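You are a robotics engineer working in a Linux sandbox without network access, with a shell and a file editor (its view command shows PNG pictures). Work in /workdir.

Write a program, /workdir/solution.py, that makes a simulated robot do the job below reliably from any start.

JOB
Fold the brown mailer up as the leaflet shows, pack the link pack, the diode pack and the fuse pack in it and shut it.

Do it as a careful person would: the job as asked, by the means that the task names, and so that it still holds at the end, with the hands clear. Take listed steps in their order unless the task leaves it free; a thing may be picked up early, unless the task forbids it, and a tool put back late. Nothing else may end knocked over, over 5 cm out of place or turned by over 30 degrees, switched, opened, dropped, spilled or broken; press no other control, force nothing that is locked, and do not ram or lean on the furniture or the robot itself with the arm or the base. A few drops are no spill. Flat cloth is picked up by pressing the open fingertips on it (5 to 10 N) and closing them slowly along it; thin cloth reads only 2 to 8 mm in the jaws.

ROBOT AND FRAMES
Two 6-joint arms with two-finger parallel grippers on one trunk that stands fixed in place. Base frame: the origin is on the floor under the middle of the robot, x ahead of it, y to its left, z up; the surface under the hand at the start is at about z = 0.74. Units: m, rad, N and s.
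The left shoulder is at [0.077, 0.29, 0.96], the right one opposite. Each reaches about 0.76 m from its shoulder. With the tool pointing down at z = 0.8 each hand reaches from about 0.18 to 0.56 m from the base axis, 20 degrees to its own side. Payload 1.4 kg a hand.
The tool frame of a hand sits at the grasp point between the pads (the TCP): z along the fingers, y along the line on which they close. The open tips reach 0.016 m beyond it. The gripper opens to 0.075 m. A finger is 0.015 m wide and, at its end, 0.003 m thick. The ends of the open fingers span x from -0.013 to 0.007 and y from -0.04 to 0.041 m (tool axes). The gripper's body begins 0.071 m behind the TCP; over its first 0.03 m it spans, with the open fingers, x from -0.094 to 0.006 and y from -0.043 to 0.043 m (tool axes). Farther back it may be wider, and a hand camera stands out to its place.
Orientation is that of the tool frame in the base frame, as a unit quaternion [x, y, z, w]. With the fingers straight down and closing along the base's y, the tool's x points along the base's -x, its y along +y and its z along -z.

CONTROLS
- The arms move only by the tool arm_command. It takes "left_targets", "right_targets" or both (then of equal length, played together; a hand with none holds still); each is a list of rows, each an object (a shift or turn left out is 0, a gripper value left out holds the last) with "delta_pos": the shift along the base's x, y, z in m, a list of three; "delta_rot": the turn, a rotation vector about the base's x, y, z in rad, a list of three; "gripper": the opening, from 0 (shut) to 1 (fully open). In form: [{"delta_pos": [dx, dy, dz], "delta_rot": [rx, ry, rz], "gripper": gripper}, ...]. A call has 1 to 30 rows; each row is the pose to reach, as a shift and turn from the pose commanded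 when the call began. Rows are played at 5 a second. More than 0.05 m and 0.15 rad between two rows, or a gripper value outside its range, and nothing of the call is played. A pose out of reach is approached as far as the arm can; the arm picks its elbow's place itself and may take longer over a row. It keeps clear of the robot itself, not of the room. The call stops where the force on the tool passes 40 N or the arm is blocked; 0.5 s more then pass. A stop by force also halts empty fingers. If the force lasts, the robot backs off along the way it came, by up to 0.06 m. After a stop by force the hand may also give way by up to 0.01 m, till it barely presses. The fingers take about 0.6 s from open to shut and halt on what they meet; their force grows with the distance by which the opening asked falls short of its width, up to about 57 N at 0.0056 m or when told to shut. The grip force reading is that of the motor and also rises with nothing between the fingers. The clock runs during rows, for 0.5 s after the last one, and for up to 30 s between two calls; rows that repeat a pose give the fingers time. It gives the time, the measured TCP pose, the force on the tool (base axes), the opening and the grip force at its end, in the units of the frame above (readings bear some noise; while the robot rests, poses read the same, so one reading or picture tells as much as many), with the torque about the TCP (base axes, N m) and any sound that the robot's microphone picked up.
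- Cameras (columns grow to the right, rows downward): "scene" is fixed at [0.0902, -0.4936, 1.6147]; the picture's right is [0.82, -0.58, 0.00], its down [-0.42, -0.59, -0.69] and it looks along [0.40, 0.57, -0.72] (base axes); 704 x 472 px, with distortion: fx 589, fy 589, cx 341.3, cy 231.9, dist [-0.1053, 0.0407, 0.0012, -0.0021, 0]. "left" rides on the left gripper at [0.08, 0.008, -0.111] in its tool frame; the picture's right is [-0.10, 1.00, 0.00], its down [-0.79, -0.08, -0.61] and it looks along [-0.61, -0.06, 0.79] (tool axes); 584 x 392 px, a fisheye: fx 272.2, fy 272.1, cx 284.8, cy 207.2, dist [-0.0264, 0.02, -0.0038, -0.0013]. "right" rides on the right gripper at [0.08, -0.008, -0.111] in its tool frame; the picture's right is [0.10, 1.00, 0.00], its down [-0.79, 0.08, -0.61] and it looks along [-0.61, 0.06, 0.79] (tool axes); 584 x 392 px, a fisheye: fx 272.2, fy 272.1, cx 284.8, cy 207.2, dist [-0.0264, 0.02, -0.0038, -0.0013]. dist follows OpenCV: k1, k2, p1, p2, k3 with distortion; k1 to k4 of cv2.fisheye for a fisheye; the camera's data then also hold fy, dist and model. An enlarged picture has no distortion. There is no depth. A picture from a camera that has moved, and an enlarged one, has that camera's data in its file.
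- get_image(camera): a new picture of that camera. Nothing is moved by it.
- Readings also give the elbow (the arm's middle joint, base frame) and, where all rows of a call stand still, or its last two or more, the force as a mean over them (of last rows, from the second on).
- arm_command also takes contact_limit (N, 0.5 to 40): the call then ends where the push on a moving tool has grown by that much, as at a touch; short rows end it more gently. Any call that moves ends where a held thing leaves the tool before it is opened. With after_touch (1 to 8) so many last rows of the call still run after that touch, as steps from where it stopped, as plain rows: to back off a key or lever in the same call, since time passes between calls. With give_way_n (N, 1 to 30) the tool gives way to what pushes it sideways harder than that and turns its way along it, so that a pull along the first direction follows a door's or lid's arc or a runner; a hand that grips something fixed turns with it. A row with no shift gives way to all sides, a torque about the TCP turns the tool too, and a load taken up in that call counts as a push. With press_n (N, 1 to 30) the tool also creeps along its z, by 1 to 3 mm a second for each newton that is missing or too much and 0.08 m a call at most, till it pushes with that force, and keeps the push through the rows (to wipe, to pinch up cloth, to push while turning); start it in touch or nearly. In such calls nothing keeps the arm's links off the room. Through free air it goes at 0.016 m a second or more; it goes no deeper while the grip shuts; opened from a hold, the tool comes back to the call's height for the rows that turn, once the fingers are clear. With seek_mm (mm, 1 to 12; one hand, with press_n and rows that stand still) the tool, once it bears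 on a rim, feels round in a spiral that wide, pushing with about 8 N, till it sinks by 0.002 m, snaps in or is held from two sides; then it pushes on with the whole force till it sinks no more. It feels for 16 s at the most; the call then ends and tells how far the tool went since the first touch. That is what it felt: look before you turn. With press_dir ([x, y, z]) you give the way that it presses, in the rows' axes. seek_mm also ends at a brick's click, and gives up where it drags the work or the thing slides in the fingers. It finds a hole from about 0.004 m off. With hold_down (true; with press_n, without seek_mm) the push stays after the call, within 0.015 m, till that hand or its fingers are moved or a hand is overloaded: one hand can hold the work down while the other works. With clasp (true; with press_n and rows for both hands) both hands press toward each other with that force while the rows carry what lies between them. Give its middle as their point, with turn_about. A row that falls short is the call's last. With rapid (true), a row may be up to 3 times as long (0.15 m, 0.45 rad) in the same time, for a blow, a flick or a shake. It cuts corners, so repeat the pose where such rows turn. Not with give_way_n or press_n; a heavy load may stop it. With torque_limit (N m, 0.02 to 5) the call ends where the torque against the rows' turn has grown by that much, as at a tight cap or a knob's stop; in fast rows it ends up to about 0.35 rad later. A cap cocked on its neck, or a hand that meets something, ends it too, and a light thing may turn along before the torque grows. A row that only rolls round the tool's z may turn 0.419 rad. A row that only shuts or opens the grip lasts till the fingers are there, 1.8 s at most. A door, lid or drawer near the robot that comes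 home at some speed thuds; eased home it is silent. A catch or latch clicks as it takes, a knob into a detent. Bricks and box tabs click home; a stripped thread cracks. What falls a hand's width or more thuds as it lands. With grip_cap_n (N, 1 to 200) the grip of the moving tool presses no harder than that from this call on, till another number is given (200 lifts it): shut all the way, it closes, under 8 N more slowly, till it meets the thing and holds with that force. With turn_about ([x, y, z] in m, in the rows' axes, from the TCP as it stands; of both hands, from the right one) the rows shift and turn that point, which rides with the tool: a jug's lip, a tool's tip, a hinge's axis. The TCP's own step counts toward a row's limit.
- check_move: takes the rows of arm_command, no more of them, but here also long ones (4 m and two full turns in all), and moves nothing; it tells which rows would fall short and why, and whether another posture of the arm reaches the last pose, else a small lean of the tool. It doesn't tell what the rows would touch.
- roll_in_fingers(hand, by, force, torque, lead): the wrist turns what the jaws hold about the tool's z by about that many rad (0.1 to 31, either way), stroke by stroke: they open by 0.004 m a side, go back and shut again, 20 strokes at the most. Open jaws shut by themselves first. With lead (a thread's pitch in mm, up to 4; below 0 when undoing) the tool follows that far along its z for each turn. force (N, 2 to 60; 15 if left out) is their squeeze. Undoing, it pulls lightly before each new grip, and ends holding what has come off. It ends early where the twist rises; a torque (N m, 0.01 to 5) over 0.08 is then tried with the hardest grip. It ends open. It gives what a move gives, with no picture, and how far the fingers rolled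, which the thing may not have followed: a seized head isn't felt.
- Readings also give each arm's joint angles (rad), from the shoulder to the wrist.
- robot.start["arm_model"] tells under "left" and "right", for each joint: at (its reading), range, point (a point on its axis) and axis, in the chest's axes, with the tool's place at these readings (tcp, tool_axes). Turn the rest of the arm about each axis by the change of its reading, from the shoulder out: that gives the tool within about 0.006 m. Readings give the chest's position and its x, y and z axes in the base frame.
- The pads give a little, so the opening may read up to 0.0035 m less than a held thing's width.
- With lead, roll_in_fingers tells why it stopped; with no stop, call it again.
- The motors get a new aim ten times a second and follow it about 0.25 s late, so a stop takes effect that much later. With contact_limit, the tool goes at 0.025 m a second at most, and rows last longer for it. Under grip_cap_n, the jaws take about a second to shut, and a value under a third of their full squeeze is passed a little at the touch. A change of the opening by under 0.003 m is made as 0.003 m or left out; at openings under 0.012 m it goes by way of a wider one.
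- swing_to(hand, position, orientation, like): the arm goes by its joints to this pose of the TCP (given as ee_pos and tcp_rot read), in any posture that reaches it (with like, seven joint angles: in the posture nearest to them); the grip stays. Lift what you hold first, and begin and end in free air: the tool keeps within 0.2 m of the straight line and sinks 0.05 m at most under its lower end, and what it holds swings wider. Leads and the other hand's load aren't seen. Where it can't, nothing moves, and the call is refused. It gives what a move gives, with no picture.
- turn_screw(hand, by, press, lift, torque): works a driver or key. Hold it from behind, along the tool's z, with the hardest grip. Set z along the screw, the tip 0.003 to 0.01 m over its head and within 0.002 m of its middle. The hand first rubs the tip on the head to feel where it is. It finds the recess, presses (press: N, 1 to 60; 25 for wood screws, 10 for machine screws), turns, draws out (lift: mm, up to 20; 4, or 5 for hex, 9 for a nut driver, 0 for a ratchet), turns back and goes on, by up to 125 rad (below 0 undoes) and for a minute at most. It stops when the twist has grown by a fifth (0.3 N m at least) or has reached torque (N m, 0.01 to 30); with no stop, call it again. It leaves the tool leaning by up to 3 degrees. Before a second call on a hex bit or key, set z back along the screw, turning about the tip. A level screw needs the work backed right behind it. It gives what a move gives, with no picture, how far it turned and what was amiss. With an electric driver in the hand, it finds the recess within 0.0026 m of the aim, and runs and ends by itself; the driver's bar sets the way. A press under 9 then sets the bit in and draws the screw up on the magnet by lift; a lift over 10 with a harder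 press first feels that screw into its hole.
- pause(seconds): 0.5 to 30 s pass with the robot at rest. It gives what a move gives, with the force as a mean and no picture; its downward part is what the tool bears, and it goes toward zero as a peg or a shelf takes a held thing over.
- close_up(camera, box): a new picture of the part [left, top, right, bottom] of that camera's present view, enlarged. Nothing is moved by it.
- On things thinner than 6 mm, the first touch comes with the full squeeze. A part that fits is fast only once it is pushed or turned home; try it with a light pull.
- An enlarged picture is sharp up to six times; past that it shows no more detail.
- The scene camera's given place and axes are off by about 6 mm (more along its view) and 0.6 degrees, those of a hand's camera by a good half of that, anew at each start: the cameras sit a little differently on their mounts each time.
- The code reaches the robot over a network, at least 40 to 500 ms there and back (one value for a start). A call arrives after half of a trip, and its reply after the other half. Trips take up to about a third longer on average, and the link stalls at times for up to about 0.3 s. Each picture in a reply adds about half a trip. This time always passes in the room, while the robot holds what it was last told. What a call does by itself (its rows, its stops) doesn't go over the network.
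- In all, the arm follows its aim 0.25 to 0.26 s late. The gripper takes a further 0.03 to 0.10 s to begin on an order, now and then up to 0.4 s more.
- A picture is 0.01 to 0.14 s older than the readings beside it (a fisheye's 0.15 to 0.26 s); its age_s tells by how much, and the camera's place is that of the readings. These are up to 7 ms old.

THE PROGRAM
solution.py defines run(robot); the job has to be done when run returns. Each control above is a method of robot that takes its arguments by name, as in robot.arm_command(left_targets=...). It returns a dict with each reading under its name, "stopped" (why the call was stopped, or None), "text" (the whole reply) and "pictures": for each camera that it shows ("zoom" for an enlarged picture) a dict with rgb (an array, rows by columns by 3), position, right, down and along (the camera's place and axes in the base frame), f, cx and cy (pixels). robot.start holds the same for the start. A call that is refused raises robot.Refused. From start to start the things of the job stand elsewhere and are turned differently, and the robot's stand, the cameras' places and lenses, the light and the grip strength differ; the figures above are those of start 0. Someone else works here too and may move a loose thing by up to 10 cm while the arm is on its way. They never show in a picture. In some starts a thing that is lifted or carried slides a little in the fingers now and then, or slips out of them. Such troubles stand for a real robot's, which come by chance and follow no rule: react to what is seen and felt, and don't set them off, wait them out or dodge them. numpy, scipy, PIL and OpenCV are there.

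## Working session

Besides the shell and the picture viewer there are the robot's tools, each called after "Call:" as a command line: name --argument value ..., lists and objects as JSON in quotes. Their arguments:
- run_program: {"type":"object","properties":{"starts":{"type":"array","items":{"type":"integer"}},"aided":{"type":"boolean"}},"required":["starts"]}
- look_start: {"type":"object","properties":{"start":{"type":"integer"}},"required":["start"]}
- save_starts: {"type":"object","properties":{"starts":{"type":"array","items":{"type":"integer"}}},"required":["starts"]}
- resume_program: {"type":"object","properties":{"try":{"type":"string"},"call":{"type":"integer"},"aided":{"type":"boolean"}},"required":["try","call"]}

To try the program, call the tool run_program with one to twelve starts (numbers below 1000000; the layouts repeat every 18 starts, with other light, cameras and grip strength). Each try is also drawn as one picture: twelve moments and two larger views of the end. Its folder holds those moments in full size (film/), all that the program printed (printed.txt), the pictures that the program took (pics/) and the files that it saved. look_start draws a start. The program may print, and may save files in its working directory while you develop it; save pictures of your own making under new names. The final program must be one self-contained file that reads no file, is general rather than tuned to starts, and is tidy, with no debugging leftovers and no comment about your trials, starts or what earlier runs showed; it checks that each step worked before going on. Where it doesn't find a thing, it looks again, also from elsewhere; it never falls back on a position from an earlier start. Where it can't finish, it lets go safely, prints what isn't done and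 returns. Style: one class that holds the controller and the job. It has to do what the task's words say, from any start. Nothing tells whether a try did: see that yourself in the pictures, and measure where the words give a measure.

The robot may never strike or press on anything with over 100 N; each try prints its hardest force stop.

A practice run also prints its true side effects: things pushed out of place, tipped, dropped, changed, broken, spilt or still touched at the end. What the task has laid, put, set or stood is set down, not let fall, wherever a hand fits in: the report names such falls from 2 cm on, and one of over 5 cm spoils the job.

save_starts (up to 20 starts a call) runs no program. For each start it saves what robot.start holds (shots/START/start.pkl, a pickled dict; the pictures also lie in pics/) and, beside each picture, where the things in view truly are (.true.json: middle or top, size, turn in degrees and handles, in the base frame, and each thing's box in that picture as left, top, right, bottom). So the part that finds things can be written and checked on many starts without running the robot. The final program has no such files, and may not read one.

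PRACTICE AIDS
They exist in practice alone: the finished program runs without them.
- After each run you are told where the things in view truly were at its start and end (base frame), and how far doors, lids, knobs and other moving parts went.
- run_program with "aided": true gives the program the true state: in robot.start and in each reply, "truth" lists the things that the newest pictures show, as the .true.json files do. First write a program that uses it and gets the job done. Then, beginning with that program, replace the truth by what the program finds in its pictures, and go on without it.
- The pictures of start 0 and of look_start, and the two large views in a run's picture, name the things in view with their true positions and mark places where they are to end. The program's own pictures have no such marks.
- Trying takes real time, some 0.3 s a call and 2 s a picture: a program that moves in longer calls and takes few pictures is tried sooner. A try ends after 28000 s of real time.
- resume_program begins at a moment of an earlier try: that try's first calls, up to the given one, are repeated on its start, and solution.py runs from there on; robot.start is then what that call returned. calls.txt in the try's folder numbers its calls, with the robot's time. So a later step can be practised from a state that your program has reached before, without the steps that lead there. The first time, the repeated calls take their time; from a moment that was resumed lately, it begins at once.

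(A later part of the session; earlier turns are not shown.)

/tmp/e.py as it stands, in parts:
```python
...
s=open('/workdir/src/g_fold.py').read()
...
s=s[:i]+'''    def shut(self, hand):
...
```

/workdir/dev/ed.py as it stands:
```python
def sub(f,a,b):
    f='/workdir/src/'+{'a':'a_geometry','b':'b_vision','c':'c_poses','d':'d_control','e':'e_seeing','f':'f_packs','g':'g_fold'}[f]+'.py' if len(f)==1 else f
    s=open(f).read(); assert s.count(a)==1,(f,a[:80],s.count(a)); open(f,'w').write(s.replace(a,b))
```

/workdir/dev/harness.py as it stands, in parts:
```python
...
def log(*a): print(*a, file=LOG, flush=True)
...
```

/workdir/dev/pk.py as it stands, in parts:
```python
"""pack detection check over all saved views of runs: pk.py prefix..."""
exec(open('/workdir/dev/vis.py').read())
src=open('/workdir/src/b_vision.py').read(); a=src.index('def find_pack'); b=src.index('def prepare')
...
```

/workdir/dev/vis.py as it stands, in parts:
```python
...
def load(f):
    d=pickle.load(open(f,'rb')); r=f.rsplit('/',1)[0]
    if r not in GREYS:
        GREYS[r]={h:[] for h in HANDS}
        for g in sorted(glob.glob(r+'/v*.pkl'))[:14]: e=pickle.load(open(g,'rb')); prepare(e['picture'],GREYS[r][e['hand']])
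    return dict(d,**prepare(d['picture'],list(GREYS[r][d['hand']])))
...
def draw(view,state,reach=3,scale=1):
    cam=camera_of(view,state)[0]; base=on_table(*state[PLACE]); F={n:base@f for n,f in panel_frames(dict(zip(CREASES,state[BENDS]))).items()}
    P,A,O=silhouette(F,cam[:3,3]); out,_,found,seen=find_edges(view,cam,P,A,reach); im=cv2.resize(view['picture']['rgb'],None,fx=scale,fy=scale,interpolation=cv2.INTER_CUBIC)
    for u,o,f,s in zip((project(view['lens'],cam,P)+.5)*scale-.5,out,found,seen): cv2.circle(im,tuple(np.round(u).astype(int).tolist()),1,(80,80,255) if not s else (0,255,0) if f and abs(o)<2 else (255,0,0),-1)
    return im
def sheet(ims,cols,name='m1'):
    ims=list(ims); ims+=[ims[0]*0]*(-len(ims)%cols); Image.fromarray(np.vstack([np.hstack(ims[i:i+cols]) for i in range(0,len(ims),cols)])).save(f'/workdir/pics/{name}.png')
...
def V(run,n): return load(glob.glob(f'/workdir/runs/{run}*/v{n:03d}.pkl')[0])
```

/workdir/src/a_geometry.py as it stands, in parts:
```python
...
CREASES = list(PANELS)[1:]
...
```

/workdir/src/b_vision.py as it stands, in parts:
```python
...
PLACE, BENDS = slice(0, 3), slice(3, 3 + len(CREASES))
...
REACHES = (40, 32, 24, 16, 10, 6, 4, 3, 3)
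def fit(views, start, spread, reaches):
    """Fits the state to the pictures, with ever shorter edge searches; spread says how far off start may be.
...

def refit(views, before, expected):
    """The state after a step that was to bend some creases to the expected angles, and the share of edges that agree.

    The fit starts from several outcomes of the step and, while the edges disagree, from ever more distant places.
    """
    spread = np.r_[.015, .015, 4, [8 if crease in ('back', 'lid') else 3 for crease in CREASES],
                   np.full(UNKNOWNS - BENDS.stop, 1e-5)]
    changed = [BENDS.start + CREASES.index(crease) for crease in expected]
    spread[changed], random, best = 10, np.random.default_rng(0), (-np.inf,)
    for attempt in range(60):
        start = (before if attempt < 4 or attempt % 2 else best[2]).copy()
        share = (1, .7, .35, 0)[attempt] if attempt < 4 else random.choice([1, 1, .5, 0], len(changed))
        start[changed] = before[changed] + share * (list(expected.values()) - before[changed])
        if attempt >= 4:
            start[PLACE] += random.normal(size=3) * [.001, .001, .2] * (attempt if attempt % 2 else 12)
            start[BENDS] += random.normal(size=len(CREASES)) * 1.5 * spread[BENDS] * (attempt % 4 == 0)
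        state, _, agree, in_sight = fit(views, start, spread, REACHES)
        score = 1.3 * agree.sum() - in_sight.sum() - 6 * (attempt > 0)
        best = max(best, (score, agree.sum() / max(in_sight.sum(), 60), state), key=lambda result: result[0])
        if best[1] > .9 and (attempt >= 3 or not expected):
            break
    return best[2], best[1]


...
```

```bash
cd /workdir && cat > dev/sd.py <<'E'
import glob,re,sys
for f in sorted(glob.glob(f'/workdir/runs/{sys.argv[1]}*/log.txt')):
    step=None; rows={}; key=None
    for l in open(f):
        if l.startswith('== '): step=l.split()[1]; n=0
        if step not in('12','13'): continue
        m=re.match(r'\s+\d+ t\d+ (push_flap|push_outer_wall|lock_side) ([LR])\(([-\d,]+)\)e\(([-\d,]+)\)g([\d.]+)f\[([-\d,]+)\](.*)',l)
        if 'LOC' in l and rows.get((step,n)): n+=1
        if m and (float(m[5])>5) and m[1]!='lock_side':
            h=m[2].lower(); A={k:int(v) for k,v in re.findall(r' (\w+)=(-?\d+)',m[7])}
            rows.setdefault((step,n),[]).append(f"e{m[4].split(',',1)[1]} {A.get(h+'o',0)}/{A.get(h+'t',0)+A.get(h+'i',0)}")
    print(f.split('/')[-2][-2:],' || '.join(f"{'LR'[int(k[0])-12]}{k[1]}: "+' | '.join(v[:3]) for k,v in rows.items() if k[1]<2))
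E
python3 dev/sd.py 077; python3 dev/lg.py 077_start43 13 13 | grep -A16 -m1 "push_flap R(1.,1" | cut -c1-150;  python3 dev/lg.py 077_start53 13 13 | grep -A16 -m1 "push_flap R(1.,1" | cut -c1-150
```

```text
36 L0: e-3,3 58/50 | e-9,0 89/63 | e-1,-2 90/90 || R0: e1,0 55/52 | e-8,-0 90/61 | e1,-2 90/90
37 L0: e-3,1 59/50 | e-9,0 89/65 | e-1,-4 90/93 || R0: e-2,-1 58/49 | e-6,-4 86/72 | e-0,-9 88/101
39 L0: e-2,3 55/53 | e-9,-2 85/72 | e-0,-5 88/96 || R0: e0,-1 53/54 | e-5,-5 81/79 | e3,-11 83/108
41 L0: e-3,1 60/48 | e-11,-4 90/68 | e-1,-9 90/101 || R0: e-2,4 54/52 | e-7,-1 90/61 | e-1,-1 90/89
42 L0: e-3,4 50/63 | e9,-6 54/35 | e44,-12 38/66 || L1: e-3,1 44/74 | e6,-5 43/108 | e11,-9 26/141
43 L0: e-4,4 57/52 | e-8,-1 86/70 | e-2,-4 90/92 || R0: e-2,1 58/49 | e-6,-2 90/62 | e-1,-1 90/88 || R1: e1,-7 90/179 | e0,-7 90/179 | e-5,-1 90/179
44 L0: e-4,3 57/52 | e-7,-2 82/74 | e-0,-4 88/92 || R0: e17,-12 38/65 | e9,-6 38/87 | e3,-5 23/137 || R1: e-5,6 0/82 | e-1,-4 14/82 | e7,-12 16/76
45 L0: e-2,3 57/52 | e-7,-1 84/71 | e0,-5 90/97 || R0: e-2,1 55/53 | e-10,-1 86/69 | e-1,-6 90/97
46 L0: e-4,4 57/51 | e-8,-1 85/70 | e-1,-5 90/94 || R0: e-1,-1 56/51 | e-10,-2 90/63 | e-1,-6 90/94
49 L0: e-2,2 56/51 | e-4,-4 90/63 | e-1,-1 90/88 || R0: e15,-9 40/60 | e-5,-4 76/81 | e-2,-3 79/101 || R1: e1,-3 47/119 | e-1,11 42/122 | e-8,23 42/122
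52 L0: e-2,3 56/53 | e-8,-1 90/61 | e-2,-2 90/89 || R0: e18,-12 40/62 | e-13,-5 82/77 | e-8,-1 90/88
53 L0: e-2,2 56/52 | e-6,0 90/59 | e-3,-2 90/88 || R0: e1,2 52/56 | e-5,-3 80/79 | e0,-4 86/96 || R1: e1,-3 90/180 | e-0,-1 90/180 | e-4,-2 90/180
268 push_flap R(10,141,101)e(-4,-2,1)g20f[2,1,2] ro=58 rt=10 ri=39
269 push_flap R(16,97,80)e(-5,-6,-2)g75f[-4,5,3] rfe=90 ro=90 rt=13 ri=49
270 steady L(55,88,100)e(-4,5,-7)g2.4f[5,0,13]
271 push_flap R(20,85,67)e(-1,-1,-1)g48f[1,1,4] ri=75
272 push_flap R(22,86,59)e(1,0,1)g42f[-3,5,4] ri=91
273 lock_side R(24,90,45)e(3,-1,5)g28f[-5,6,6] rt=9 ri=130
274 lock_side R(25,94,40)e(4,-2,9)g20f[-5,7,6] rbe=90 rt=17 ri=138
275 lock_side R(25,94,39)e(4,-6,13)g18f[-5,4,6] box(1,1)1 rt=24 ri=135
276 lock_side R(25,99,17)e(4,-1,6)g10f[-1,-1,19] rt=56 ri=122
277 press_wall R(23,98,21)e(2,-2,5)g11f[1,-1,0] box(1,1)0 rt=54
TEXT 278 row 1 (right hand): the held thing left the tool
TEXT 280 row 5 (right hand): the held thing left the tool
282 press_wall R(22,100,16)e(1,-0,5)g9.7f[-2,2,13] rt=69 ri=111
283 press_wall R(22,100,14)e(1,0,3)g9.7f[-5,3,21] rt=76 ri=104
284 press_wall R(20,100,13)e(-1,0,2)g9.7f[-5,3,25] rt=81 ri=100 heard: click, click
285 lock_side R(20,97,11)e(-1,-3,3)g17f[-4,1,26] rt=90 ri=91
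286 lock_side R(18,98,97)e(-3,-2,0)g25f[0,0,-3] ri=88
268 push_flap R(11,145,101)e(-3,1,2)g19f[6,1,-1] ro=52 rt=11 ri=45
269 push_flap R(14,98,79)e(-7,-5,-3)g75f[-4,4,3] rfe=89 ro=80 rt=13 ri=66
270 steady L(57,88,104)e(-2,5,-3)g2.3f[6,3,16]
271 push_flap R(17,86,64)e(-4,0,-4)g51f[1,1,3] ro=86 ri=84
272 push_flap R(19,86,57)e(-2,1,-2)g42f[-4,3,3] ro=90 rt=10 ri=98
273 lock_side R(23,89,43)e(2,-2,3)g29f[-4,4,5] rbe=96 ri=133
274 lock_side R(23,92,37)e(2,-3,6)g21f[-5,6,7] rbe=90 rt=18 ri=138
275 lock_side R(24,93,36)e(3,-7,10)g19f[-6,5,8] rt=28 ri=133
276 lock_side R(25,101,18)e(4,1,7)g9.1f[-2,0,24] rt=62 ri=118
TEXT 277 row 10 (right hand): the held thing left the tool
279 press_wall R(21,99,20)e(0,-1,4)g9.5f[2,-3,-4] rt=60 ri=120
280 press_wall R(22,99,18)e(1,-1,7)g9.4f[-2,1,16] rt=63 ri=117
281 press_wall R(22,101,17)e(1,1,6)g9.4f[-3,-1,21] rt=67 ri=113
282 press_wall R(22,101,16)e(1,1,5)g9.6f[-5,0,25] rt=78 ri=102
283 press_wall R(18,104,11)e(-3,4,-0)g9.6f[-2,0,26] box(-1,-2)1 rt=80 ri=100 heard: click, click
284 lock_side R(20,99,12)e(-1,-1,4)g17f[-4,-1,27] rt=84 ri=97
285 lock_side R(21,99,101)e(0,-1,4)g25f[-1,-1,-3] ri=95
```

```bash
cd /workdir && for s in 43 53; do echo "## $s"; python3 dev/lg.py 077_start$s 8 20 | grep "LOC\|RECOVER\|^==" | grep -B1 -A1 "BAD\|ERR\|rt=[0-9]*/[0-9]*!\|rbe=[0-9]*/[0-9]*!\|w=[0-9]*/[0-9]*!\|RECOVER" | cut -c1-200 | head -34; done; python3 dev/vt.py 2>&1 | head -3; cat dev/vis.py | head -30
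```

```text
## 43
== 10 fold the left back ear call 192 t 419
LOC v44 [0.376 0.097 1.255] 0.1s 0.94 off(2,1)-0.1 rbe=99/85!
LOC v45 [ 0.392  0.09  -0.24 ] 0.1s 0.96 off(2,-1)0.4 rbe=99/86!
LOC v46 [0.389 0.086 0.702] 0.2s 0.96 off(1,2)0.5 rbe=99/86! rw=3/-0
== 11 fold the left front ear call 217 t 477
LOC v47 [0.387 0.087 1.02 ] 0.1s 0.96 off(1,0)0.2 li=21/18 rbe=99/87! rw=2/-3
== 12 roll in the left side call 227 t 503
LOC v48 [0.387 0.088 0.876] 0.3s 0.95 off(0,-1)0.3 lid=-0/6! lt=90/90 rbe=99/88!
== 13 roll in the right side call 247 t 543
--
LOC v50 [0.398 0.09  1.068] 0.1s 1.00 off(1,1)0.1
LOC v51 [0.397 0.09  1.448] 0.2s 0.99 off(2,1)-0.3 lid=-3/1 lw=0/-3 rt=91/58!
RECOVER stopped in row 2 (right hand): the force on the tool passed its limit at 40 N (the readings are from after the stop); the commanded pose is now the measured one
LOC v52 [0.397 0.09  1.83 ] 0.3s 0.98 off(2,2)0.4 lid=-4/6! rt=94/58!
LOC v53 [0.396 0.09  2.166] 0.2s 1.00 off(2,1)0.0 back=91/86 lid=-3/11! rt=92/90
--
LOC v69 [0.397 0.09  2.368] 0.5s 0.96 off(2,-1)0.8 lid=-1/3 lw=1/4 rfe=90/82! ro=90/93
LOC v70 [0.396 0.087 1.822] 0.2s 0.91 off(0,0)0.4 back=89/85 lid=-1/6! lw=1/4 rfe=90/82! rw=88/64!
LOC v71 [0.395 0.084 1.468] 0.1s 0.95 off(0,0)-0.3 lid=-2/6! lfe=90/80! lbe=90/86 rw=88/64!
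LOC v72 [0.397 0.084 1.881] 0.3s 0.92 off(-2,-0)0.3 lfe=90/80! lbe=90/86 rw=91/89
LOC v73 [0.394 0.084 1.837] 0.5s 0.96 off(1,-1)0.4 lid=-1/3 rfe=90/81! rbe=90/86 rw=91/86
LOC v74 [0.394 0.084 1.748] 0.3s 0.92 off(1,-0)0.4 back=89/86 lid=-1/3 rfe=90/81! rbe=90/86 rw=91/83!
== 19 fold the left wing call 446 t 978
LOC v75 [0.393 0.082 1.143] 0.2s 0.96 off(2,-1)0.0 back=89/86 lid=-1/2 lw=84/1! rfe=90/81! rbe=90/86 rt=91/88 ri=88/91 rw=91/82!
LOC v76 [0.394 0.08  1.445] 0.4s 0.90 off(1,1)-0.3 lfe=90/79! lw=84/2! rfe=90/81! rbe=90/83! rt=91/88 ri=88/91 rw=91/83!
LOC v77 [0.394 0.081 1.373] 0.2s 0.95 off(-0,-0)-0.2 lfe=90/79! lw=84/54! rfe=90/81! rbe=90/82! rt=91/88 ri=88/91 rw=91/83!
LOC v78 [0.392 0.082 1.217] 0.3s 0.91 off(1,-1)-0.0 lw=91/54! rfe=90/80! rbe=90/82! rt=91/87 ri=88/91 rw=91/83!
LOC v79 [0.394 0.081 1.249] 0.1s 0.93 off(-0,-0)-0.1 lfe=90/79! lw=91/53! rfe=90/80! rbe=90/82! rt=91/87 ri=88/91 rw=91/83!
LOC v80 [0.393 0.081 1.339] 0.2s 0.95 off(0,0)-0.1 lfe=90/78! lw=91/89 rfe=90/80! rbe=90/82! rt=91/87 ri=88/91 rw=91/83!
== 20 shut the lid call 478 t 1054
LOC v81 [0.39  0.083 3.212] 0.5s 0.98 off(-1,-1)-0.0 lfe=90/78! rfe=90/80! rbe=90/82! rt=91/86 ri=88/92
## 53
LOC v52 [0.396 0.054 0.298] 0.1s 1.00 off(-1,-1)0.1 lid=-2/4! lw=0/-4 rw=6/1
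RECOVER stopped in row 4 (right hand): the force on the tool passed its limit at 40 N (the readings are from after the stop); the commanded pose is now the measured one
LOC v53 [0.396 0.054 0.55 ] 0.3s 0.99 off(-1,-0)0.9 lid=-3/4! lw=1/-4 ri=23/21 rw=6/1
LOC v54 [0.396 0.053 0.752] 0.3s 0.98 off(-1,-1)0.7 lid=-2/4! lw=1/-4 rw=6/1
LOC v55 [0.395 0.052 1.103] 0.3s 0.99 off(-0,-0)0.3 lid=-2/4 lw=1/-4 rt=85/58! rw=5/1
LOC v56 [0.395 0.052 1.621] 0.3s 0.99 off(-1,-1)-0.2 lid=-3/3 lw=1/-5 rt=91/90 rw=6/1
== 14 pack the link pack call 322 t 660
LOC v57 [0.392 0.055 1.892] 0.1s 0.98 off(1,-4)0.5 BAD lfe=90/85 lo=90/93 lw=0/-5 rbe=90/85
LOC v59 [0.391 0.055 1.766] 0.1s 0.98 off(1,-4)0.6 BAD lfe=90/83! lo=90/93 lw=0/-5 rbe=90/85
LOC v61 [0.393 0.05  2.013] 0.1s 0.95 off(-0,1)0.4 lfe=90/82! lo=90/93 rbe=90/83!
== 15 pack the diode pack call 340 t 700
LOC v64 [0.393 0.049 2.192] 0.1s 0.99 off(0,1)0.2 lfe=90/82! lo=90/93 rbe=90/81! rw=6/9
LOC v66 [0.392 0.055 1.907] 0.1s 0.98 off(1,-4)0.5 BAD lfe=90/81! lo=90/93 rbe=90/81! rw=6/9
LOC v68 [0.393 0.049 2.099] 0.1s 0.97 off(0,1)0.3 lfe=90/81! lo=90/93 lw=0/5 rfe=90/86 rbe=90/80! rw=6/9
== 16 pack the fuse pack call 363 t 754
LOC v74 [0.391 0.048 3.049] 0.1s 0.99 off(1,2)0.4 lfe=90/80! lo=90/93 lw=2/6 rfe=90/83! rw=6/10
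LOC v76 [0.391 0.055 3.079] 0.1s 0.98 off(1,-4)0.3 BAD lfe=90/80! lo=90/93 lw=2/5 rfe=90/83! rw=6/9
== 17 fold the tuck flap call 396 t 819
LOC v77 [0.389 0.05  1.836] 0.2s 0.99 off(-1,0)0.6 back=90/85 lid=-2/8! tuck=36/30! lfe=90/80! lbe=90/86 lw=3/6 rw=6/10
LOC v78 [0.39  0.049 2.169] 0.2s 0.92 off(-1,-0)0.2 back=90/83! lid=-0/8! tuck=80/63! lfe=90/80! lbe=90/86 lw=1/7! rw=6/11
== 18 fold the right wing call 422 t 894
LOC v79 [0.391 0.047 2.709] 0.3s 0.93 off(-2,-1)0.7 back=90/83! lid=-2/14! tuck=80/65! lfe=90/80! lbe=90/86 lw=2/6 rw=94/11!
LOC v80 [0.389 0.049 2.557] 4.1s 0.78 off(1,-3)0.9 back=90/86 lid=-1/8! lw=1/7! rfe=90/81! rbe=90/77! rw=94/10!
LOC v81 [0.388 0.05  2.407] 3.8s 0.88 off(1,-4)1.0 lw=1/14! rbe=90/76! rt=91/94 rw=94/84!
== 19 fold the left wing call 442 t 946
LOC v82 [0.392 0.049 0.641] 2.0s 0.94 off(0,-4)0.8 lid=-1/2 lt=89/81! lw=78/9! rfe=90/83! rbe=90/69! rt=91/98! ri=89/92 rw=94/85!
LOC v83 [0.394 0.046 0.851] 3.7s 0.90 off(-2,-1)0.6 lfe=90/81! lt=89/81! li=91/108! lw=78/20! rfe=90/81! rbe=90/75! rt=91/97 rw=94/86!
LOC v84 [0.394 0.047 0.959] 0.2s 0.95 off(-2,-1)0.5 lfe=90/81! lt=89/80! li=91/109! lw=78/49! rfe=90/80! rbe=90/77! rt=91/96 rw=94/86!
LOC v85 [0.392 0.051 0.383] 0.3s 0.91 off(1,-4)1.0 lid=-1/2 lt=89/80! lw=87/46! rfe=90/75! rbe=90/73! rt=91/95 ri=89/93 rw=94/90
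LOC v86 [0.395 0.048 0.661] 0.5s 0.91 off(-2,-1)0.8 lfe=90/76! lt=89/78! li=91/100! lw=87/47! rfe=90/76! rbe=90/74! rt=91/95 ri=89/93 rw=94/90
LOC v87 [0.394 0.047 0.68 ] 0.3s 0.93 off(-1,-0)0.7 lfe=90/76! lt=89/76! li=91/100! lw=87/84 rfe=90/76! rbe=90/75! rt=91/95 ri=89/93 rw=94/91
== 20 shut the lid call 474 t 1026
LOC v88 [0.393 0.05  1.978] 0.5s 0.97 off(-2,-2)0.4 lfe=90/77! lt=88/74! li=91/101! rfe=90/76! rbe=90/76! rt=90/95 ri=89/93 rw=94/90
import sys,glob,pickle,time
exec(open('/workdir/src/a_geometry.py').read()); exec(open('/workdir/src/b_vision.py').read())
from PIL import Image
np.set_printoptions(precision=4,suppress=True,linewidth=200)
def load(f):
    d=pickle.load(open(f,'rb')); r=f.rsplit('/',1)[0]
    if r not in GREYS:
        GREYS[r]={h:[] for h in HANDS}
        for g in sorted(glob.glob(r+'/v*.pkl'))[:14]: e=pickle.load(open(g,'rb')); prepare(e['picture'],GREYS[r][e['hand']])
    return dict(d,**prepare(d['picture'],list(GREYS[r][d['hand']])))
GREYS={}
def truth(views,name='brown mailer'):
    for v in views[::-1]:
        for t in v['truth'] or []:
            if t['name']==name: return t
def tplace(views): t=truth(views); return np.array([*t['centre'][:2],t['yaw']+90])
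def draw(view,state,reach=3,scale=1):
    cam=camera_of(view,state)[0]; base=on_table(*state[PLACE]); F={n:base@f for n,f in panel_frames(dict(zip(CREASES,state[BENDS]))).items()}
    P,A,O=silhouette(F,cam[:3,3]); out,_,found,seen=find_edges(view,cam,P,A,reach); im=cv2.resize(view['picture']['rgb'],None,fx=scale,fy=scale,interpolation=cv2.INTER_CUBIC)
    for u,o,f,s in zip((project(view['lens'],cam,P)+.5)*scale-.5,out,found,seen): cv2.circle(im,tuple(np.round(u).astype(int).tolist()),1,(80,80,255) if not s else (0,255,0) if f and abs(o)<2 else (255,0,0),-1)
    return im
def sheet(ims,cols,name='m1'):
    ims=list(ims); ims+=[ims[0]*0]*(-len(ims)%cols); Image.fromarray(np.vstack([np.hstack(ims[i:i+cols]) for i in range(0,len(ims),cols)])).save(f'/workdir/pics/{name}.png')
SPREAD=np.r_[.03,.03,6,np.full(len(CREASES),.5),ARM_SPREAD,ARM_SPREAD]
def tstate(v,state=None):
    s=(v['state'] if state is None else state).copy(); m=v['truth']['brown mailer']
    s[PLACE]=place_of(v['G']@on_table(*m['centre'][:2],m['yaw']+90)@pose([-.0012,0,0]))
    for c,a in v['angles'].items(): s[BENDS][CREASES.index(c)]=a
    return s
def V(run,n): return load(glob.glob(f'/workdir/runs/{run}*/v{n:03d}.pkl')[0])
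```

```bash
cd /workdir && cat > /tmp/v1.py <<'E'
exec(open('/workdir/dev/vis.py').read())
ims=[]
for run,n in (('077_start43',77),('077_start53',84),('077_start43',51)):
    v=V(run,n); L=pickle.load(open(f'/workdir/runs/{run}/loc{n:03d}.pkl','rb'))
    t=L['after'].copy()
    for c in L['expected']: t[BENDS][CREASES.index(c)]=v['angles'][c]
    a,b=draw(v,L['after'],scale=2),draw(v,t,scale=2)
    ims+=[a[0:560,250:950],b[0:560,250:950]]
sheet(ims,2)
E
python3 /tmp/v1.py; sed -n 21,90p src/b_vision.py; sed -n 123,145p src/b_vision.py
```

```text
def outline_points(outline, spacing=.005):
    """Points along an outline, clear of its corners, with the edge's direction at each."""
    points, directions = [], []
    for a, b in zip(outline, np.roll(outline, -1, 0)):
        length = np.linalg.norm(b - a)
        count = int((length - .006) / spacing)
        for along in .003 + (np.arange(count) + .5) / max(count, 1) * (length - .006):
            points.append([*(a + (b - a) * along / length), 0])
            directions.append([*((b - a) / length), 0])
    return np.array(points), np.array(directions)


def plain_edges(outline):
    """Outline points of a panel without those at the thumb notch and the locking tabs."""
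    points, directions = outline_points(outline)
    keep = np.ones(len(points), bool)
    for x, y, radius in ((.1215, 0, .014), (.0295, .2375, .011)):
        keep &= np.linalg.norm(np.abs(points[:, :2]) - [x, y], axis=1) > radius
    return points[keep], directions[keep]


EDGES = {name: plain_edges(outline) for name, (*_, outline) in PANELS.items()}


def first_hit(frames, eye, points):
    """Distance from the eye, toward each point, to the nearest panel."""
    rays, nearest = unit(points - eye), np.full(len(points), np.inf)
    for name, (*_, outline) in PANELS.items():
        start, along = apply(invert(frames[name]), eye), rays @ frames[name][:3, :3]
        depth = (CARD / 2 - start[2]) / (along[:, 2] + 1e-12)
        hit = (depth > 0) & within(outline, start + along * depth[:, None])
        nearest[hit] = np.minimum(nearest, depth)[hit]
    return nearest


def silhouette(frames, eye):
    """Points on the mailer's silhouette, the outward direction across the view and the panel of each."""
    points, across, owners = [], [], []
    for index, (name, (local, directions)) in enumerate(EDGES.items()):
        F = frames[name]
        here = apply(F, local + CARD / 2 * Z)
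        outward = unit(np.cross(directions @ F[:3, :3].T, here - eye))
        facing = (outward * (np.cross(directions, Z) @ F[:3, :3].T)).sum(1)
        keep, outward = np.abs(facing) > .12, outward * np.sign(facing)[:, None]
        points.append((here + np.outer(np.sign(outward @ F[:3, 2]), CARD / 2 * F[:3, 2]))[keep])
        across.append(outward[keep])
        owners.append(np.full(keep.sum(), index))
    points, across, owners = np.vstack(points), np.vstack(across), np.concatenate(owners)
    free = np.isinf(first_hit(frames, eye, np.vstack([points + d * across for d in (.002, .006)]))).reshape(2, -1)
    return points[free.all(0)], across[free.all(0)], owners[free.all(0)]


def find_edges(view, camera, points, across, reach):
    """Looks across each silhouette point for the step from brown to grey.

    Returns how many pixels out it lies, pixels per metre, whether it was found and whether it could be seen.
    """
    pixels = project(view['lens'], camera, points)
    stride = project(view['lens'], camera, points + .001 * across) - pixels
    offsets, rows = np.arange(-reach - 2, reach + 2.01, .5), np.arange(len(points))
    line = pixels[:, None] + offsets[:, None] * unit(stride)[:, None]
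    brown, hidden = sample(view['brown'], line), sample(view['foreign'], line, 1.) > 0
    before, last, first, after = brown[:, :-7], brown[:, 3:-4], brown[:, 4:-3], brown[:, 7:]
    steps = (last > 0) & (first <= 0) & (before - after > .17) & ~hidden[:, :-7] & ~hidden[:, 7:]
    out = offsets[3:-4] + .5 * last / np.maximum(last - first, 1e-6)
    best, middle = np.where(steps, np.abs(out), np.inf).argmin(1), len(offsets) // 2
    return (np.where(steps, out, reach)[rows, best], 1000 * np.linalg.norm(stride, axis=1), steps.any(1),
            ~hidden[:, middle - 6:middle + 7].any(1))


def edge_terms(view, state, play, reach):
    """One picture's edge errors in pixels and their derivatives by the state and by the joints' play."""
    camera, joints, axes = camera_of(view, state, play)
    base = on_table(*state[PLACE])
    frames = {name: base @ F for name, F in panel_frames(dict(zip(CREASES, state[BENDS]))).items()}
    points, across, owners = silhouette(frames, camera[:3, 3])
    out, scale, found, seen = find_edges(view, camera, points, across, reach)

    def swing(axis, point):
        return np.cross(points - point, across) @ axis

    slopes = np.zeros((len(points), UNKNOWNS))
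    slopes[:, PLACE] = np.c_[across[:, :2], DEG * swing(Z, base[:3, 3])]
    for column, name in enumerate(CREASES, BENDS.start):
        F, (_, point, axis, _) = frames[name], PANELS[name]
        slopes[:, column] = DEG * swing(F[:3, :3] @ axis, apply(F, point)) * CARRIED[name][owners]
    by_joint = -np.array([swing(axis, point) for axis, point in zip(axes, joints)]).T
    slopes[:, ARM[view['hand']]] = np.c_[by_joint, -across @ camera[:3, :3], -swing(camera[:3, :3], camera[:3, 3]),
                                         -across, -swing(np.eye(3), SHOULDER[view['hand']])]
    return out, scale[:, None] * slopes, scale[:, None] * by_joint, found, seen, owners


REACHES = (40, 32, 24, 16, 10, 6, 4, 3, 3)
```

View /workdir/pics/m1.png

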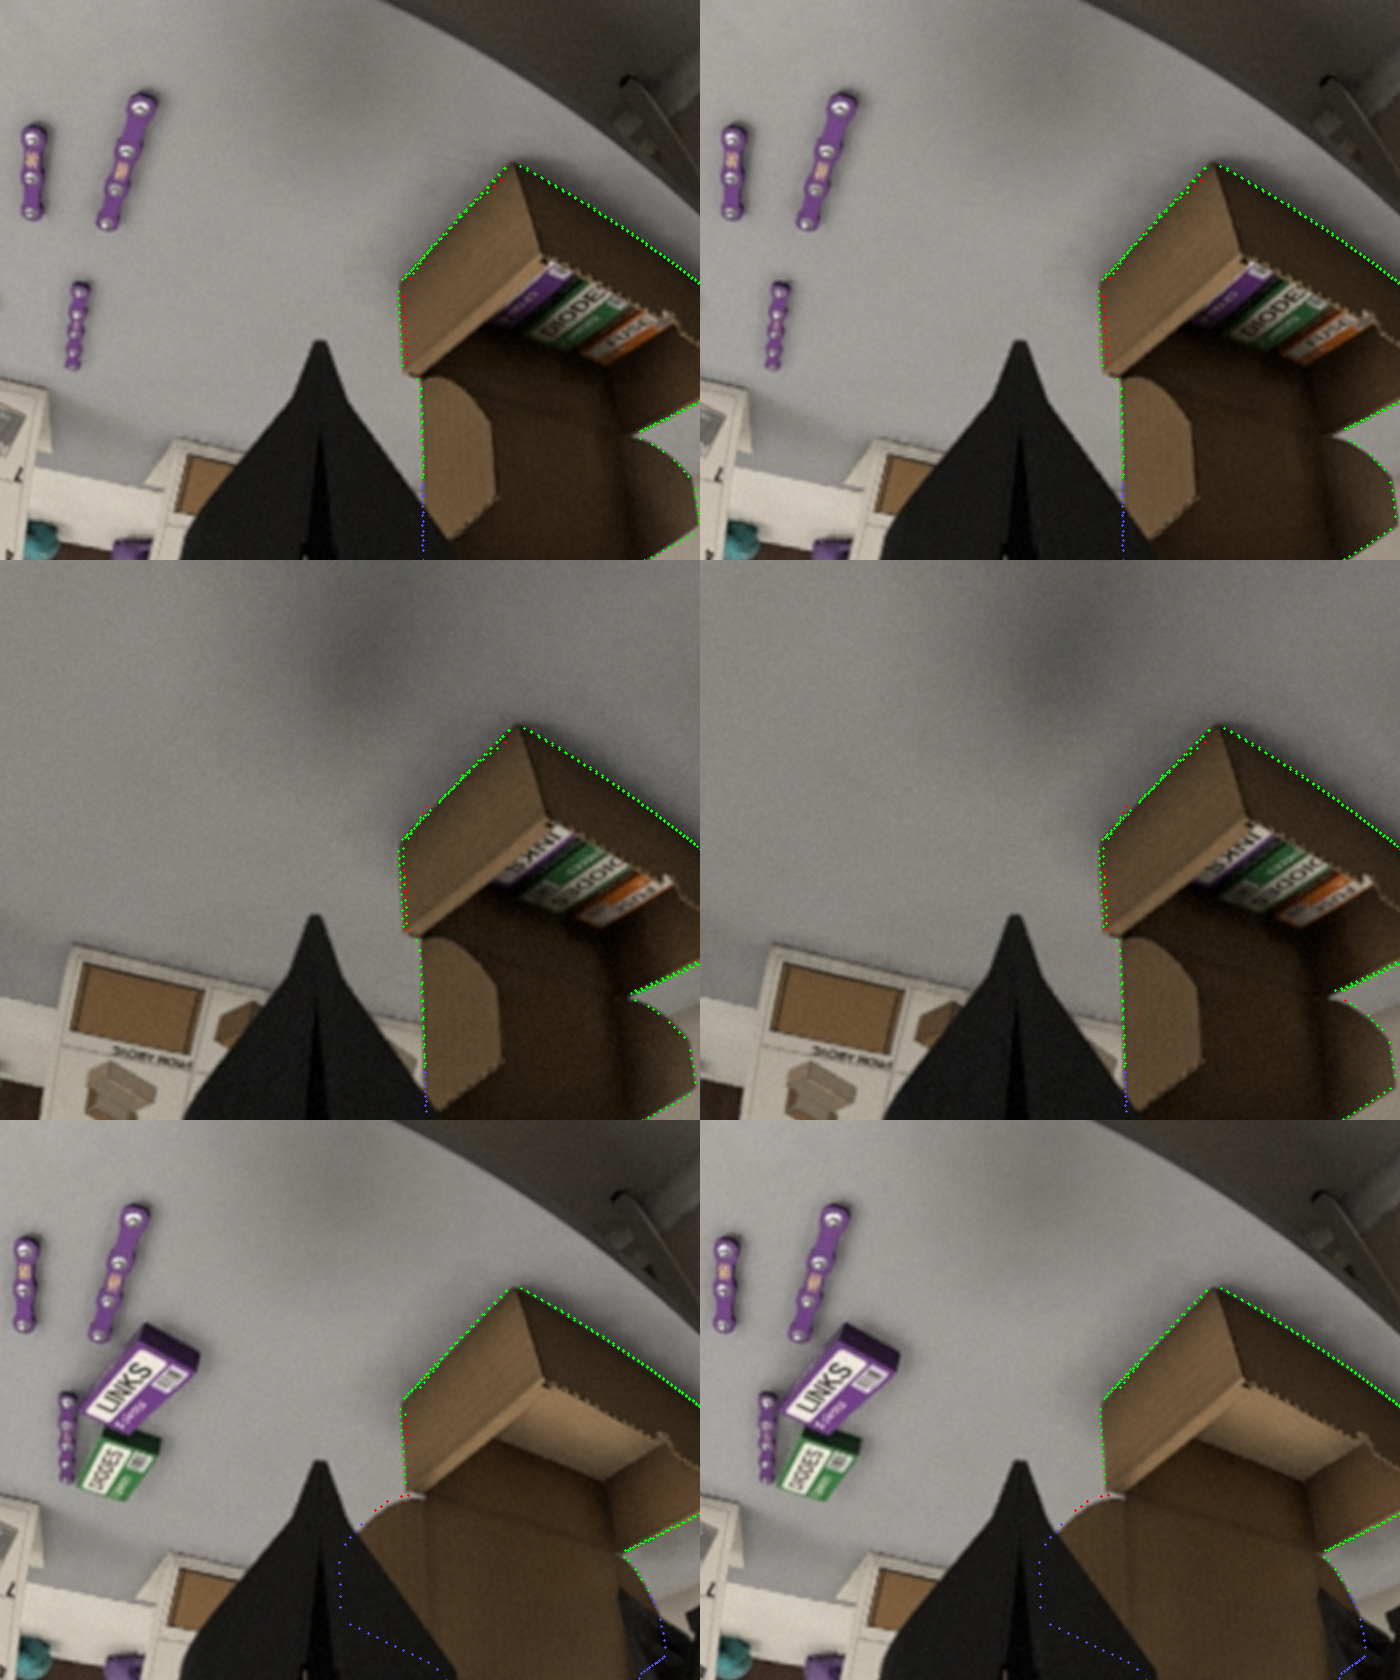

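```bash
cd /workdir && cat > /tmp/v1.py <<'E'
exec(open('/workdir/dev/vis.py').read())
ims=[]
for run,n in (('077_start43',77),('077_start53',84),('077_start43',70)):
    v=V(run,n); L=pickle.load(open(f'/workdir/runs/{run}/loc{n:03d}.pkl','rb'))
    t=L['after'].copy()
    for c in L['expected']: t[BENDS][CREASES.index(c)]=v['angles'][c]
    a,b=draw(v,L['after'],scale=2),draw(v,t,scale=2)
    sl=slice(668,1168) if v['hand']=='right' else slice(0,500)
    ims+=[a[330:784,sl],b[330:784,sl]]
sheet(ims,2)
E
python3 /tmp/v1.py; cat dev/vt.py
```

```text
# vt.py RUNGLOB... : replays every locate offline
exec(open('/workdir/dev/vis.py').read())
ABBR={c:(''.join(w[0] for w in c.split()) if ' ' in c else c) for c in CREASES}
def replay(f):
    L=pickle.load(open(f,'rb')); d=f.rsplit('/',1)[0]; views=[load(f'{d}/v{n:03d}.pkl') for n in L['views']]
    start=L['before'].copy(); spread=np.r_[.015,.015,4,np.full(len(CREASES),3),np.full(UNKNOWNS-BENDS.stop,1e-5)]
    for c,a in L['expected'].items(): start[BENDS][CREASES.index(c)],spread[BENDS][CREASES.index(c)]=a,10
    t0=time.time(); st,ag=refit(views,L['before'],L['expected']); t0=time.time()-t0; t=tstate(views[-1],start); e=place_of(invert(on_table(*st[PLACE]))@on_table(*t[PLACE]))
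    fresh={**views[0]['fresh'],**views[-1]['fresh']}
    print(f[14:-4],L['step'][:16],np.round(e*[1e3,1e3,1],1),'was',np.round(place_of(invert(on_table(*start[PLACE]))@on_table(*t[PLACE]))*[1e3,1e3,1]),f'{ag:.2f} {t0:.1f}s',views[-1]['truth']['brown mailer'].get('tilt') or '',' '.join(f'{ABBR[c]}={a:.0f}/{st[BENDS][CREASES.index(c)]:.0f}' for c,a in fresh.items() if abs(a-st[BENDS][CREASES.index(c)])>3))
    return views,st
if __name__=='__main__':
    for g in sys.argv[1:]:
        for f in sorted(glob.glob(f'/workdir/runs/{g}*/loc*.pkl')): replay(f)
```

View /workdir/pics/m1.png

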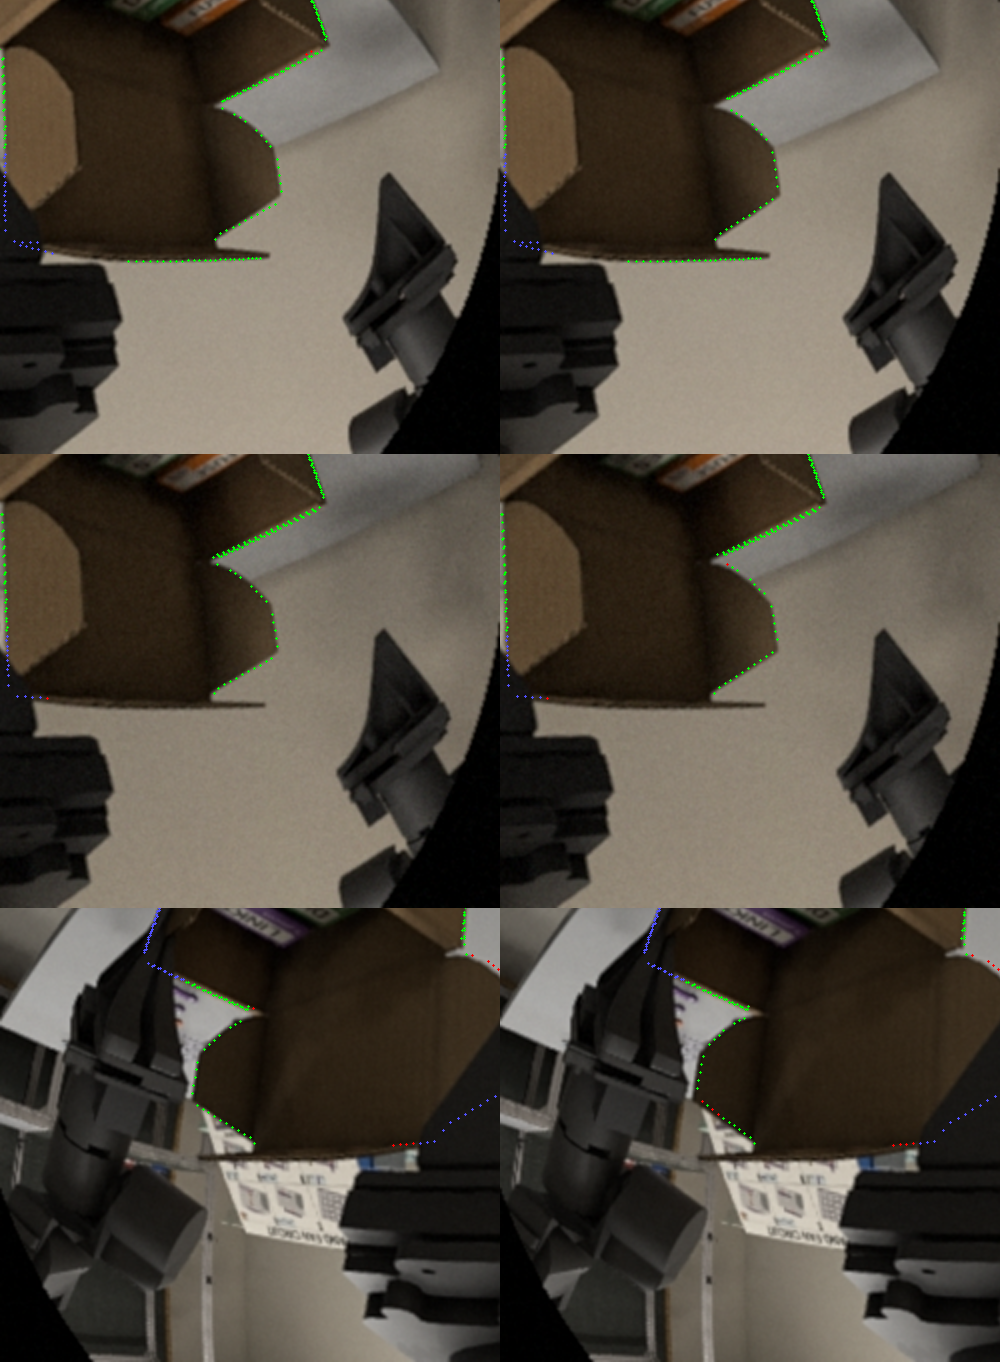

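```bash
cd /workdir && cp -r src src_077 && cat > dev/vt2.py <<'E'
# vt2.py PREFIX : replays locates with expectations; prints creases that are off
exec(open('/workdir/dev/vis.py').read())
ABBR={c:(''.join(w[0] for w in c.split()) if ' ' in c else c) for c in CREASES}
from multiprocessing import Pool
def one(d):
    out=[]
    for f in sorted(glob.glob(d+'/loc*.pkl')):
        L=pickle.load(open(f,'rb'))
        if not L['expected']: continue
        views=[load(f'{d}/v{n:03d}.pkl') for n in L['views']]
        st,ag=refit(views,L['before'],L['expected']); A=views[-1]['angles']
        g=lambda s,c:s[BENDS][CREASES.index(c)]
        t=' '.join(f"{ABBR[c]}={A.get(c,0):.0f}/{g(L['after'],c):.0f}>{g(st,c):.0f}" for c in L['expected'] if max(abs(A.get(c,0)-g(s,c)) for s in (st,L['after']))>9)
        if t: out.append(f"v{L['views'][0]} {t}")
    return d[-2:]+': '+' | '.join(out)
if __name__=='__main__':
    with Pool(2) as p:
        for r in p.map(one,sorted(glob.glob(f'/workdir/runs/{sys.argv[1]}*')),1): print(r)
E
python3 - <<'E'
exec(open('/workdir/dev/ed.py').read())
sub('b','''    The fit starts from several outcomes of the step and, while the edges disagree, from ever more distant places.
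    """
    spread =''','''    The fit starts from several outcomes of the step and, while the edges disagree, from ever more distant places.
    Where the pictures cannot tell outcomes apart, the expected one is taken.
    """
    def tried(start, handicap):
        state, _, agree, in_sight = fit(views, start, spread, REACHES)
        return 1.3 * agree.sum() - in_sight.sum() - handicap, agree.sum() / max(in_sight.sum(), 60), state

    spread =''')
sub('b','''        state, _, agree, in_sight = fit(views, start, spread, REACHES)
        score = 1.3 * agree.sum() - in_sight.sum() - 6 * (attempt > 0)
        best = max(best, (score, agree.sum() / max(in_sight.sum(), 60), state), key=lambda result: result[0])
        if best[1] > .9 and (attempt >= 3 or not expected):
            break
''','''        best = max(best, tried(start, 8 * (attempt > 0)), key=lambda result: result[0])
        if best[1] > .9 and (attempt >= 3 or not expected):
            break
    if expected:
        start = best[2].copy()
        start[changed] = list(expected.values())
        best = max(best, tried(start, 3), key=lambda result: result[0])
''')
E
OMP_NUM_THREADS=1 OPENBLAS_NUM_THREADS=1 timeout 560 python3 dev/vt2.py 077
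```

```text
36: v44 rbe=95/85>85 | v62 rw=86/-0>89 | v65 lw=83/18>18
37: v44 rt=88/75>90 | v65 rw=91/5>5 | v68 lw=86/8>48
39: v59 rw=89/36>36 | v62 lw=81/12>12
41: v71 tuck=19/17>78
42: v45 lt=1/18>18 li=51/38>38 | v46 lt=1/25>28 li=76/56>54 | v47 lbe=87/66>84 | v48 lt=1/42>40 | v51 back=79/80>63 | v52 back=79/80>69 lid=33/32>0 | v54 lt=1/58>58 li=76/48>48
43: v42 rbe=99/85>85 | v51 rt=91/58>90 ri=88/78>90 | v52 rt=94/58>58 | v70 rw=88/64>44 | v75 lw=84/1>1 | v77 lw=84/54>54 | v78 lw=91/54>54
44: v46 rt=1/37>37 ri=76/46>46 | v48 rt=1/37>37 ri=75/44>44 | v51 rt=1/42>42 ri=74/39>39 | v52 rbe=94/83>83 | v53 rt=1/37>37 ri=81/51>51
45: 
46: v68 lw=80/90>90
49: v52 ro=86/45>45 rt=1/11>11 | v53 rt=1/23>23 ri=75/56>56 | v54 rt=1/25>25 ri=74/54>54 | v55 rt=1/28>28 ri=75/52>52
52: v72 rw=87/76>76 | v73 lw=79/4>4
53: v54 rbe=99/85>85 | v55 rt=85/58>58 ri=95/78>78 | v78 tuck=80/63>63 | v79 rw=94/11>88 | v81 rw=94/84>86 | v82 lw=78/9>9 | v84 lw=78/49>49 | v85 lw=87/46>46
```

```bash
cd /workdir && cp src_077/b_vision.py src/b_vision.py && for f in runs/07[57]_start*/log.txt; do echo -n "${f:5:11}: "; awk '/^== /{s=$2} (s==12||s==13)&&/press_wall/{n[s]++} (s==12||s==13)&&/heard/{h=$0; sub(/.*heard: /,"",h); printf "[%s %s#%d %s] ", s,$3,n[s],h} END{print "presses",n[12],n[13]}' $f; done; python3 dev/lg.py 077_start43 13 13 | grep -B4 -A2 RECOVER | cut -c1-150;  python3 dev/lg.py 077_start53 13 13 | grep -B4 RECOVER | cut -c1-150; python3 dev/lg.py 077_start36 0 20 | grep -B4 RECOVER | cut -c1-150; python3 dev/lg.py 077_start43 8 8 | tail -14 | cut -c1-150
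```

```text
075_start1/: presses  
075_start11: presses  
075_start13: presses  
075_start16: presses  
075_start6/: presses  
075_start7/: presses  
077_start36: [12 press_wall#3 click, click] [13 press_wall#15 click, click] presses 3 15
077_start37: [12 press_wall#3 click, click] [13 press_wall#3 click, click] presses 3 3
077_start39: [12 press_wall#4 click, click] [13 press_wall#3 click, click] presses 4 3
077_start41: [12 press_wall#1 click, click] [13 press_wall#5 click, click] presses 15 5
077_start42: presses  
077_start43: [12 press_wall#3 click, click] [13 press_wall#4 click, click] presses 3 20
077_start44: [12 press_wall#3 click, click] presses 3 
077_start45: [12 press_wall#4 click, click] [13 press_wall#4 click, click] presses 4 4
077_start46: [12 press_wall#2 click, click] [13 press_wall#4 click, click] presses 2 4
077_start49: [12 press_wall#3 click, click] presses 3 
077_start52: [12 press_wall#3 click, click] [13 press_wall#5 click, click] presses 3 5
077_start53: [12 press_wall#3 click, click] [13 press_wall#5 click, click] presses 3 20
298 lock_side R(19,99,25)e(-2,-1,-1)g9.2f[-4,5,3]
299 lock_side R(19,99,21)e(-2,-1,10)g9.2f[-8,4,24]
TEXT 300 row 2 (right hand):  at 40 N (the reading
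300 press_wall R(17,101,14)e(0,0,0)g15f[-3,1,4] box(1,2)1 rt=95 ri=86 STOP stopped in row 2 (right hand): the force on the tool passed its
RECOVER stopped in row 2 (right hand): the force on the tool passed its limit at 40 N (the readings are from after the stop); the commanded pose is no
301 steady L(56,89,99)e(-4,6,-8)g2.2f[0,2,18]
302 withdraw R(-12,101,101)e(-1,1,-1)g27f[1,1,-3]
249 steady L(56,88,104)e(-3,5,-3)g2.3f[5,3,15]
250 push_flap R(-1,241,50)e(-4,1,-3)g0.0f[-6,-1,1]
TEXT 251 row 4 (right hand):  at 40 N (the reading
251 push_flap R(-1,244,2)e(0,0,0)g0.0f[-1,0,0] STOP stopped in row 4 (right hand): the force on the tool passed its
RECOVER stopped in row 4 (right hand): the force on the tool passed its limit at 40 N (the readings are from after the stop); the commanded pose is no
227 steady L(55,87,102)e(-4,4,-5)g2.2f[6,1,14] box(-2,1)1
228 push_flap R(-4,245,45)e(-7,6,-8)g0.0f[-5,0,1]
TEXT 229 row 4 (right hand):  at 40 N (the reading
229 push_flap R(-6,244,3)e(0,0,0)g0.0f[0,-1,0] STOP stopped in row 4 (right hand): the force on the tool passed its
RECOVER stopped in row 4 (right hand): the force on the tool passed its limit at 40 N (the readings are from after the stop); the commanded pose is no
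LOC v40 [0.384 0.092 1.737] 0.1s 0.99 off(0,1)0.5 lid=4/7 lw=-1/-5
166 steady L(50,84,104)e(-0,1,-3)g2.4f[5,0,14] box(0,1)-1 back=94 lid=-4
167 fold_back_ear R(79,175,62)e(-0,3,-2)g0.0f[-8,1,1]
168 fold_back_ear R(89,128,14)e(0,0,0)g0.0f[-7,2,2]
170 fold_back_ear R(59,93,22)e(27,21,5)g0.0f[-3,10,6] box(-4,7)-1 back=92 lw=3 rbe=53
171 fold_back_ear R(27,170,80)e(3,-0,3)g0.0f[4,-2,-4] box(-6,8)-2 rbe=28
LOC v41 [0.376 0.097 0.587] 0.3s 0.98 off(1,1)-0.4 lw=4/-3!
174 steady L(57,85,103)e(2,2,-4)g2.4f[0,-3,19] box(1,1)-0 back=90 lid=-2
175 fold_back_ear R(80,177,61)e(1,5,-3)g0.0f[-7,0,1] lw=1
176 fold_back_ear R(89,129,14)e(0,2,-0)g0.0f[-6,3,3] box(1,2)-0
178 fold_back_ear R(46,66,24)e(9,-2,8)g0.0f[-3,3,4] box(1,1)1 rbe=172
179 fold_back_ear R(27,170,81)e(3,-0,3)g0.0f[3,-3,-3] box(1,1)-0 rbe=99
LOC v42 [0.375 0.098 0.52 ] 0.2s 0.98 off(2,1)-0.3
182 steady L(57,84,103)e(-0,1,-4)g2.4f[0,-2,19] box(2,1)-0
```

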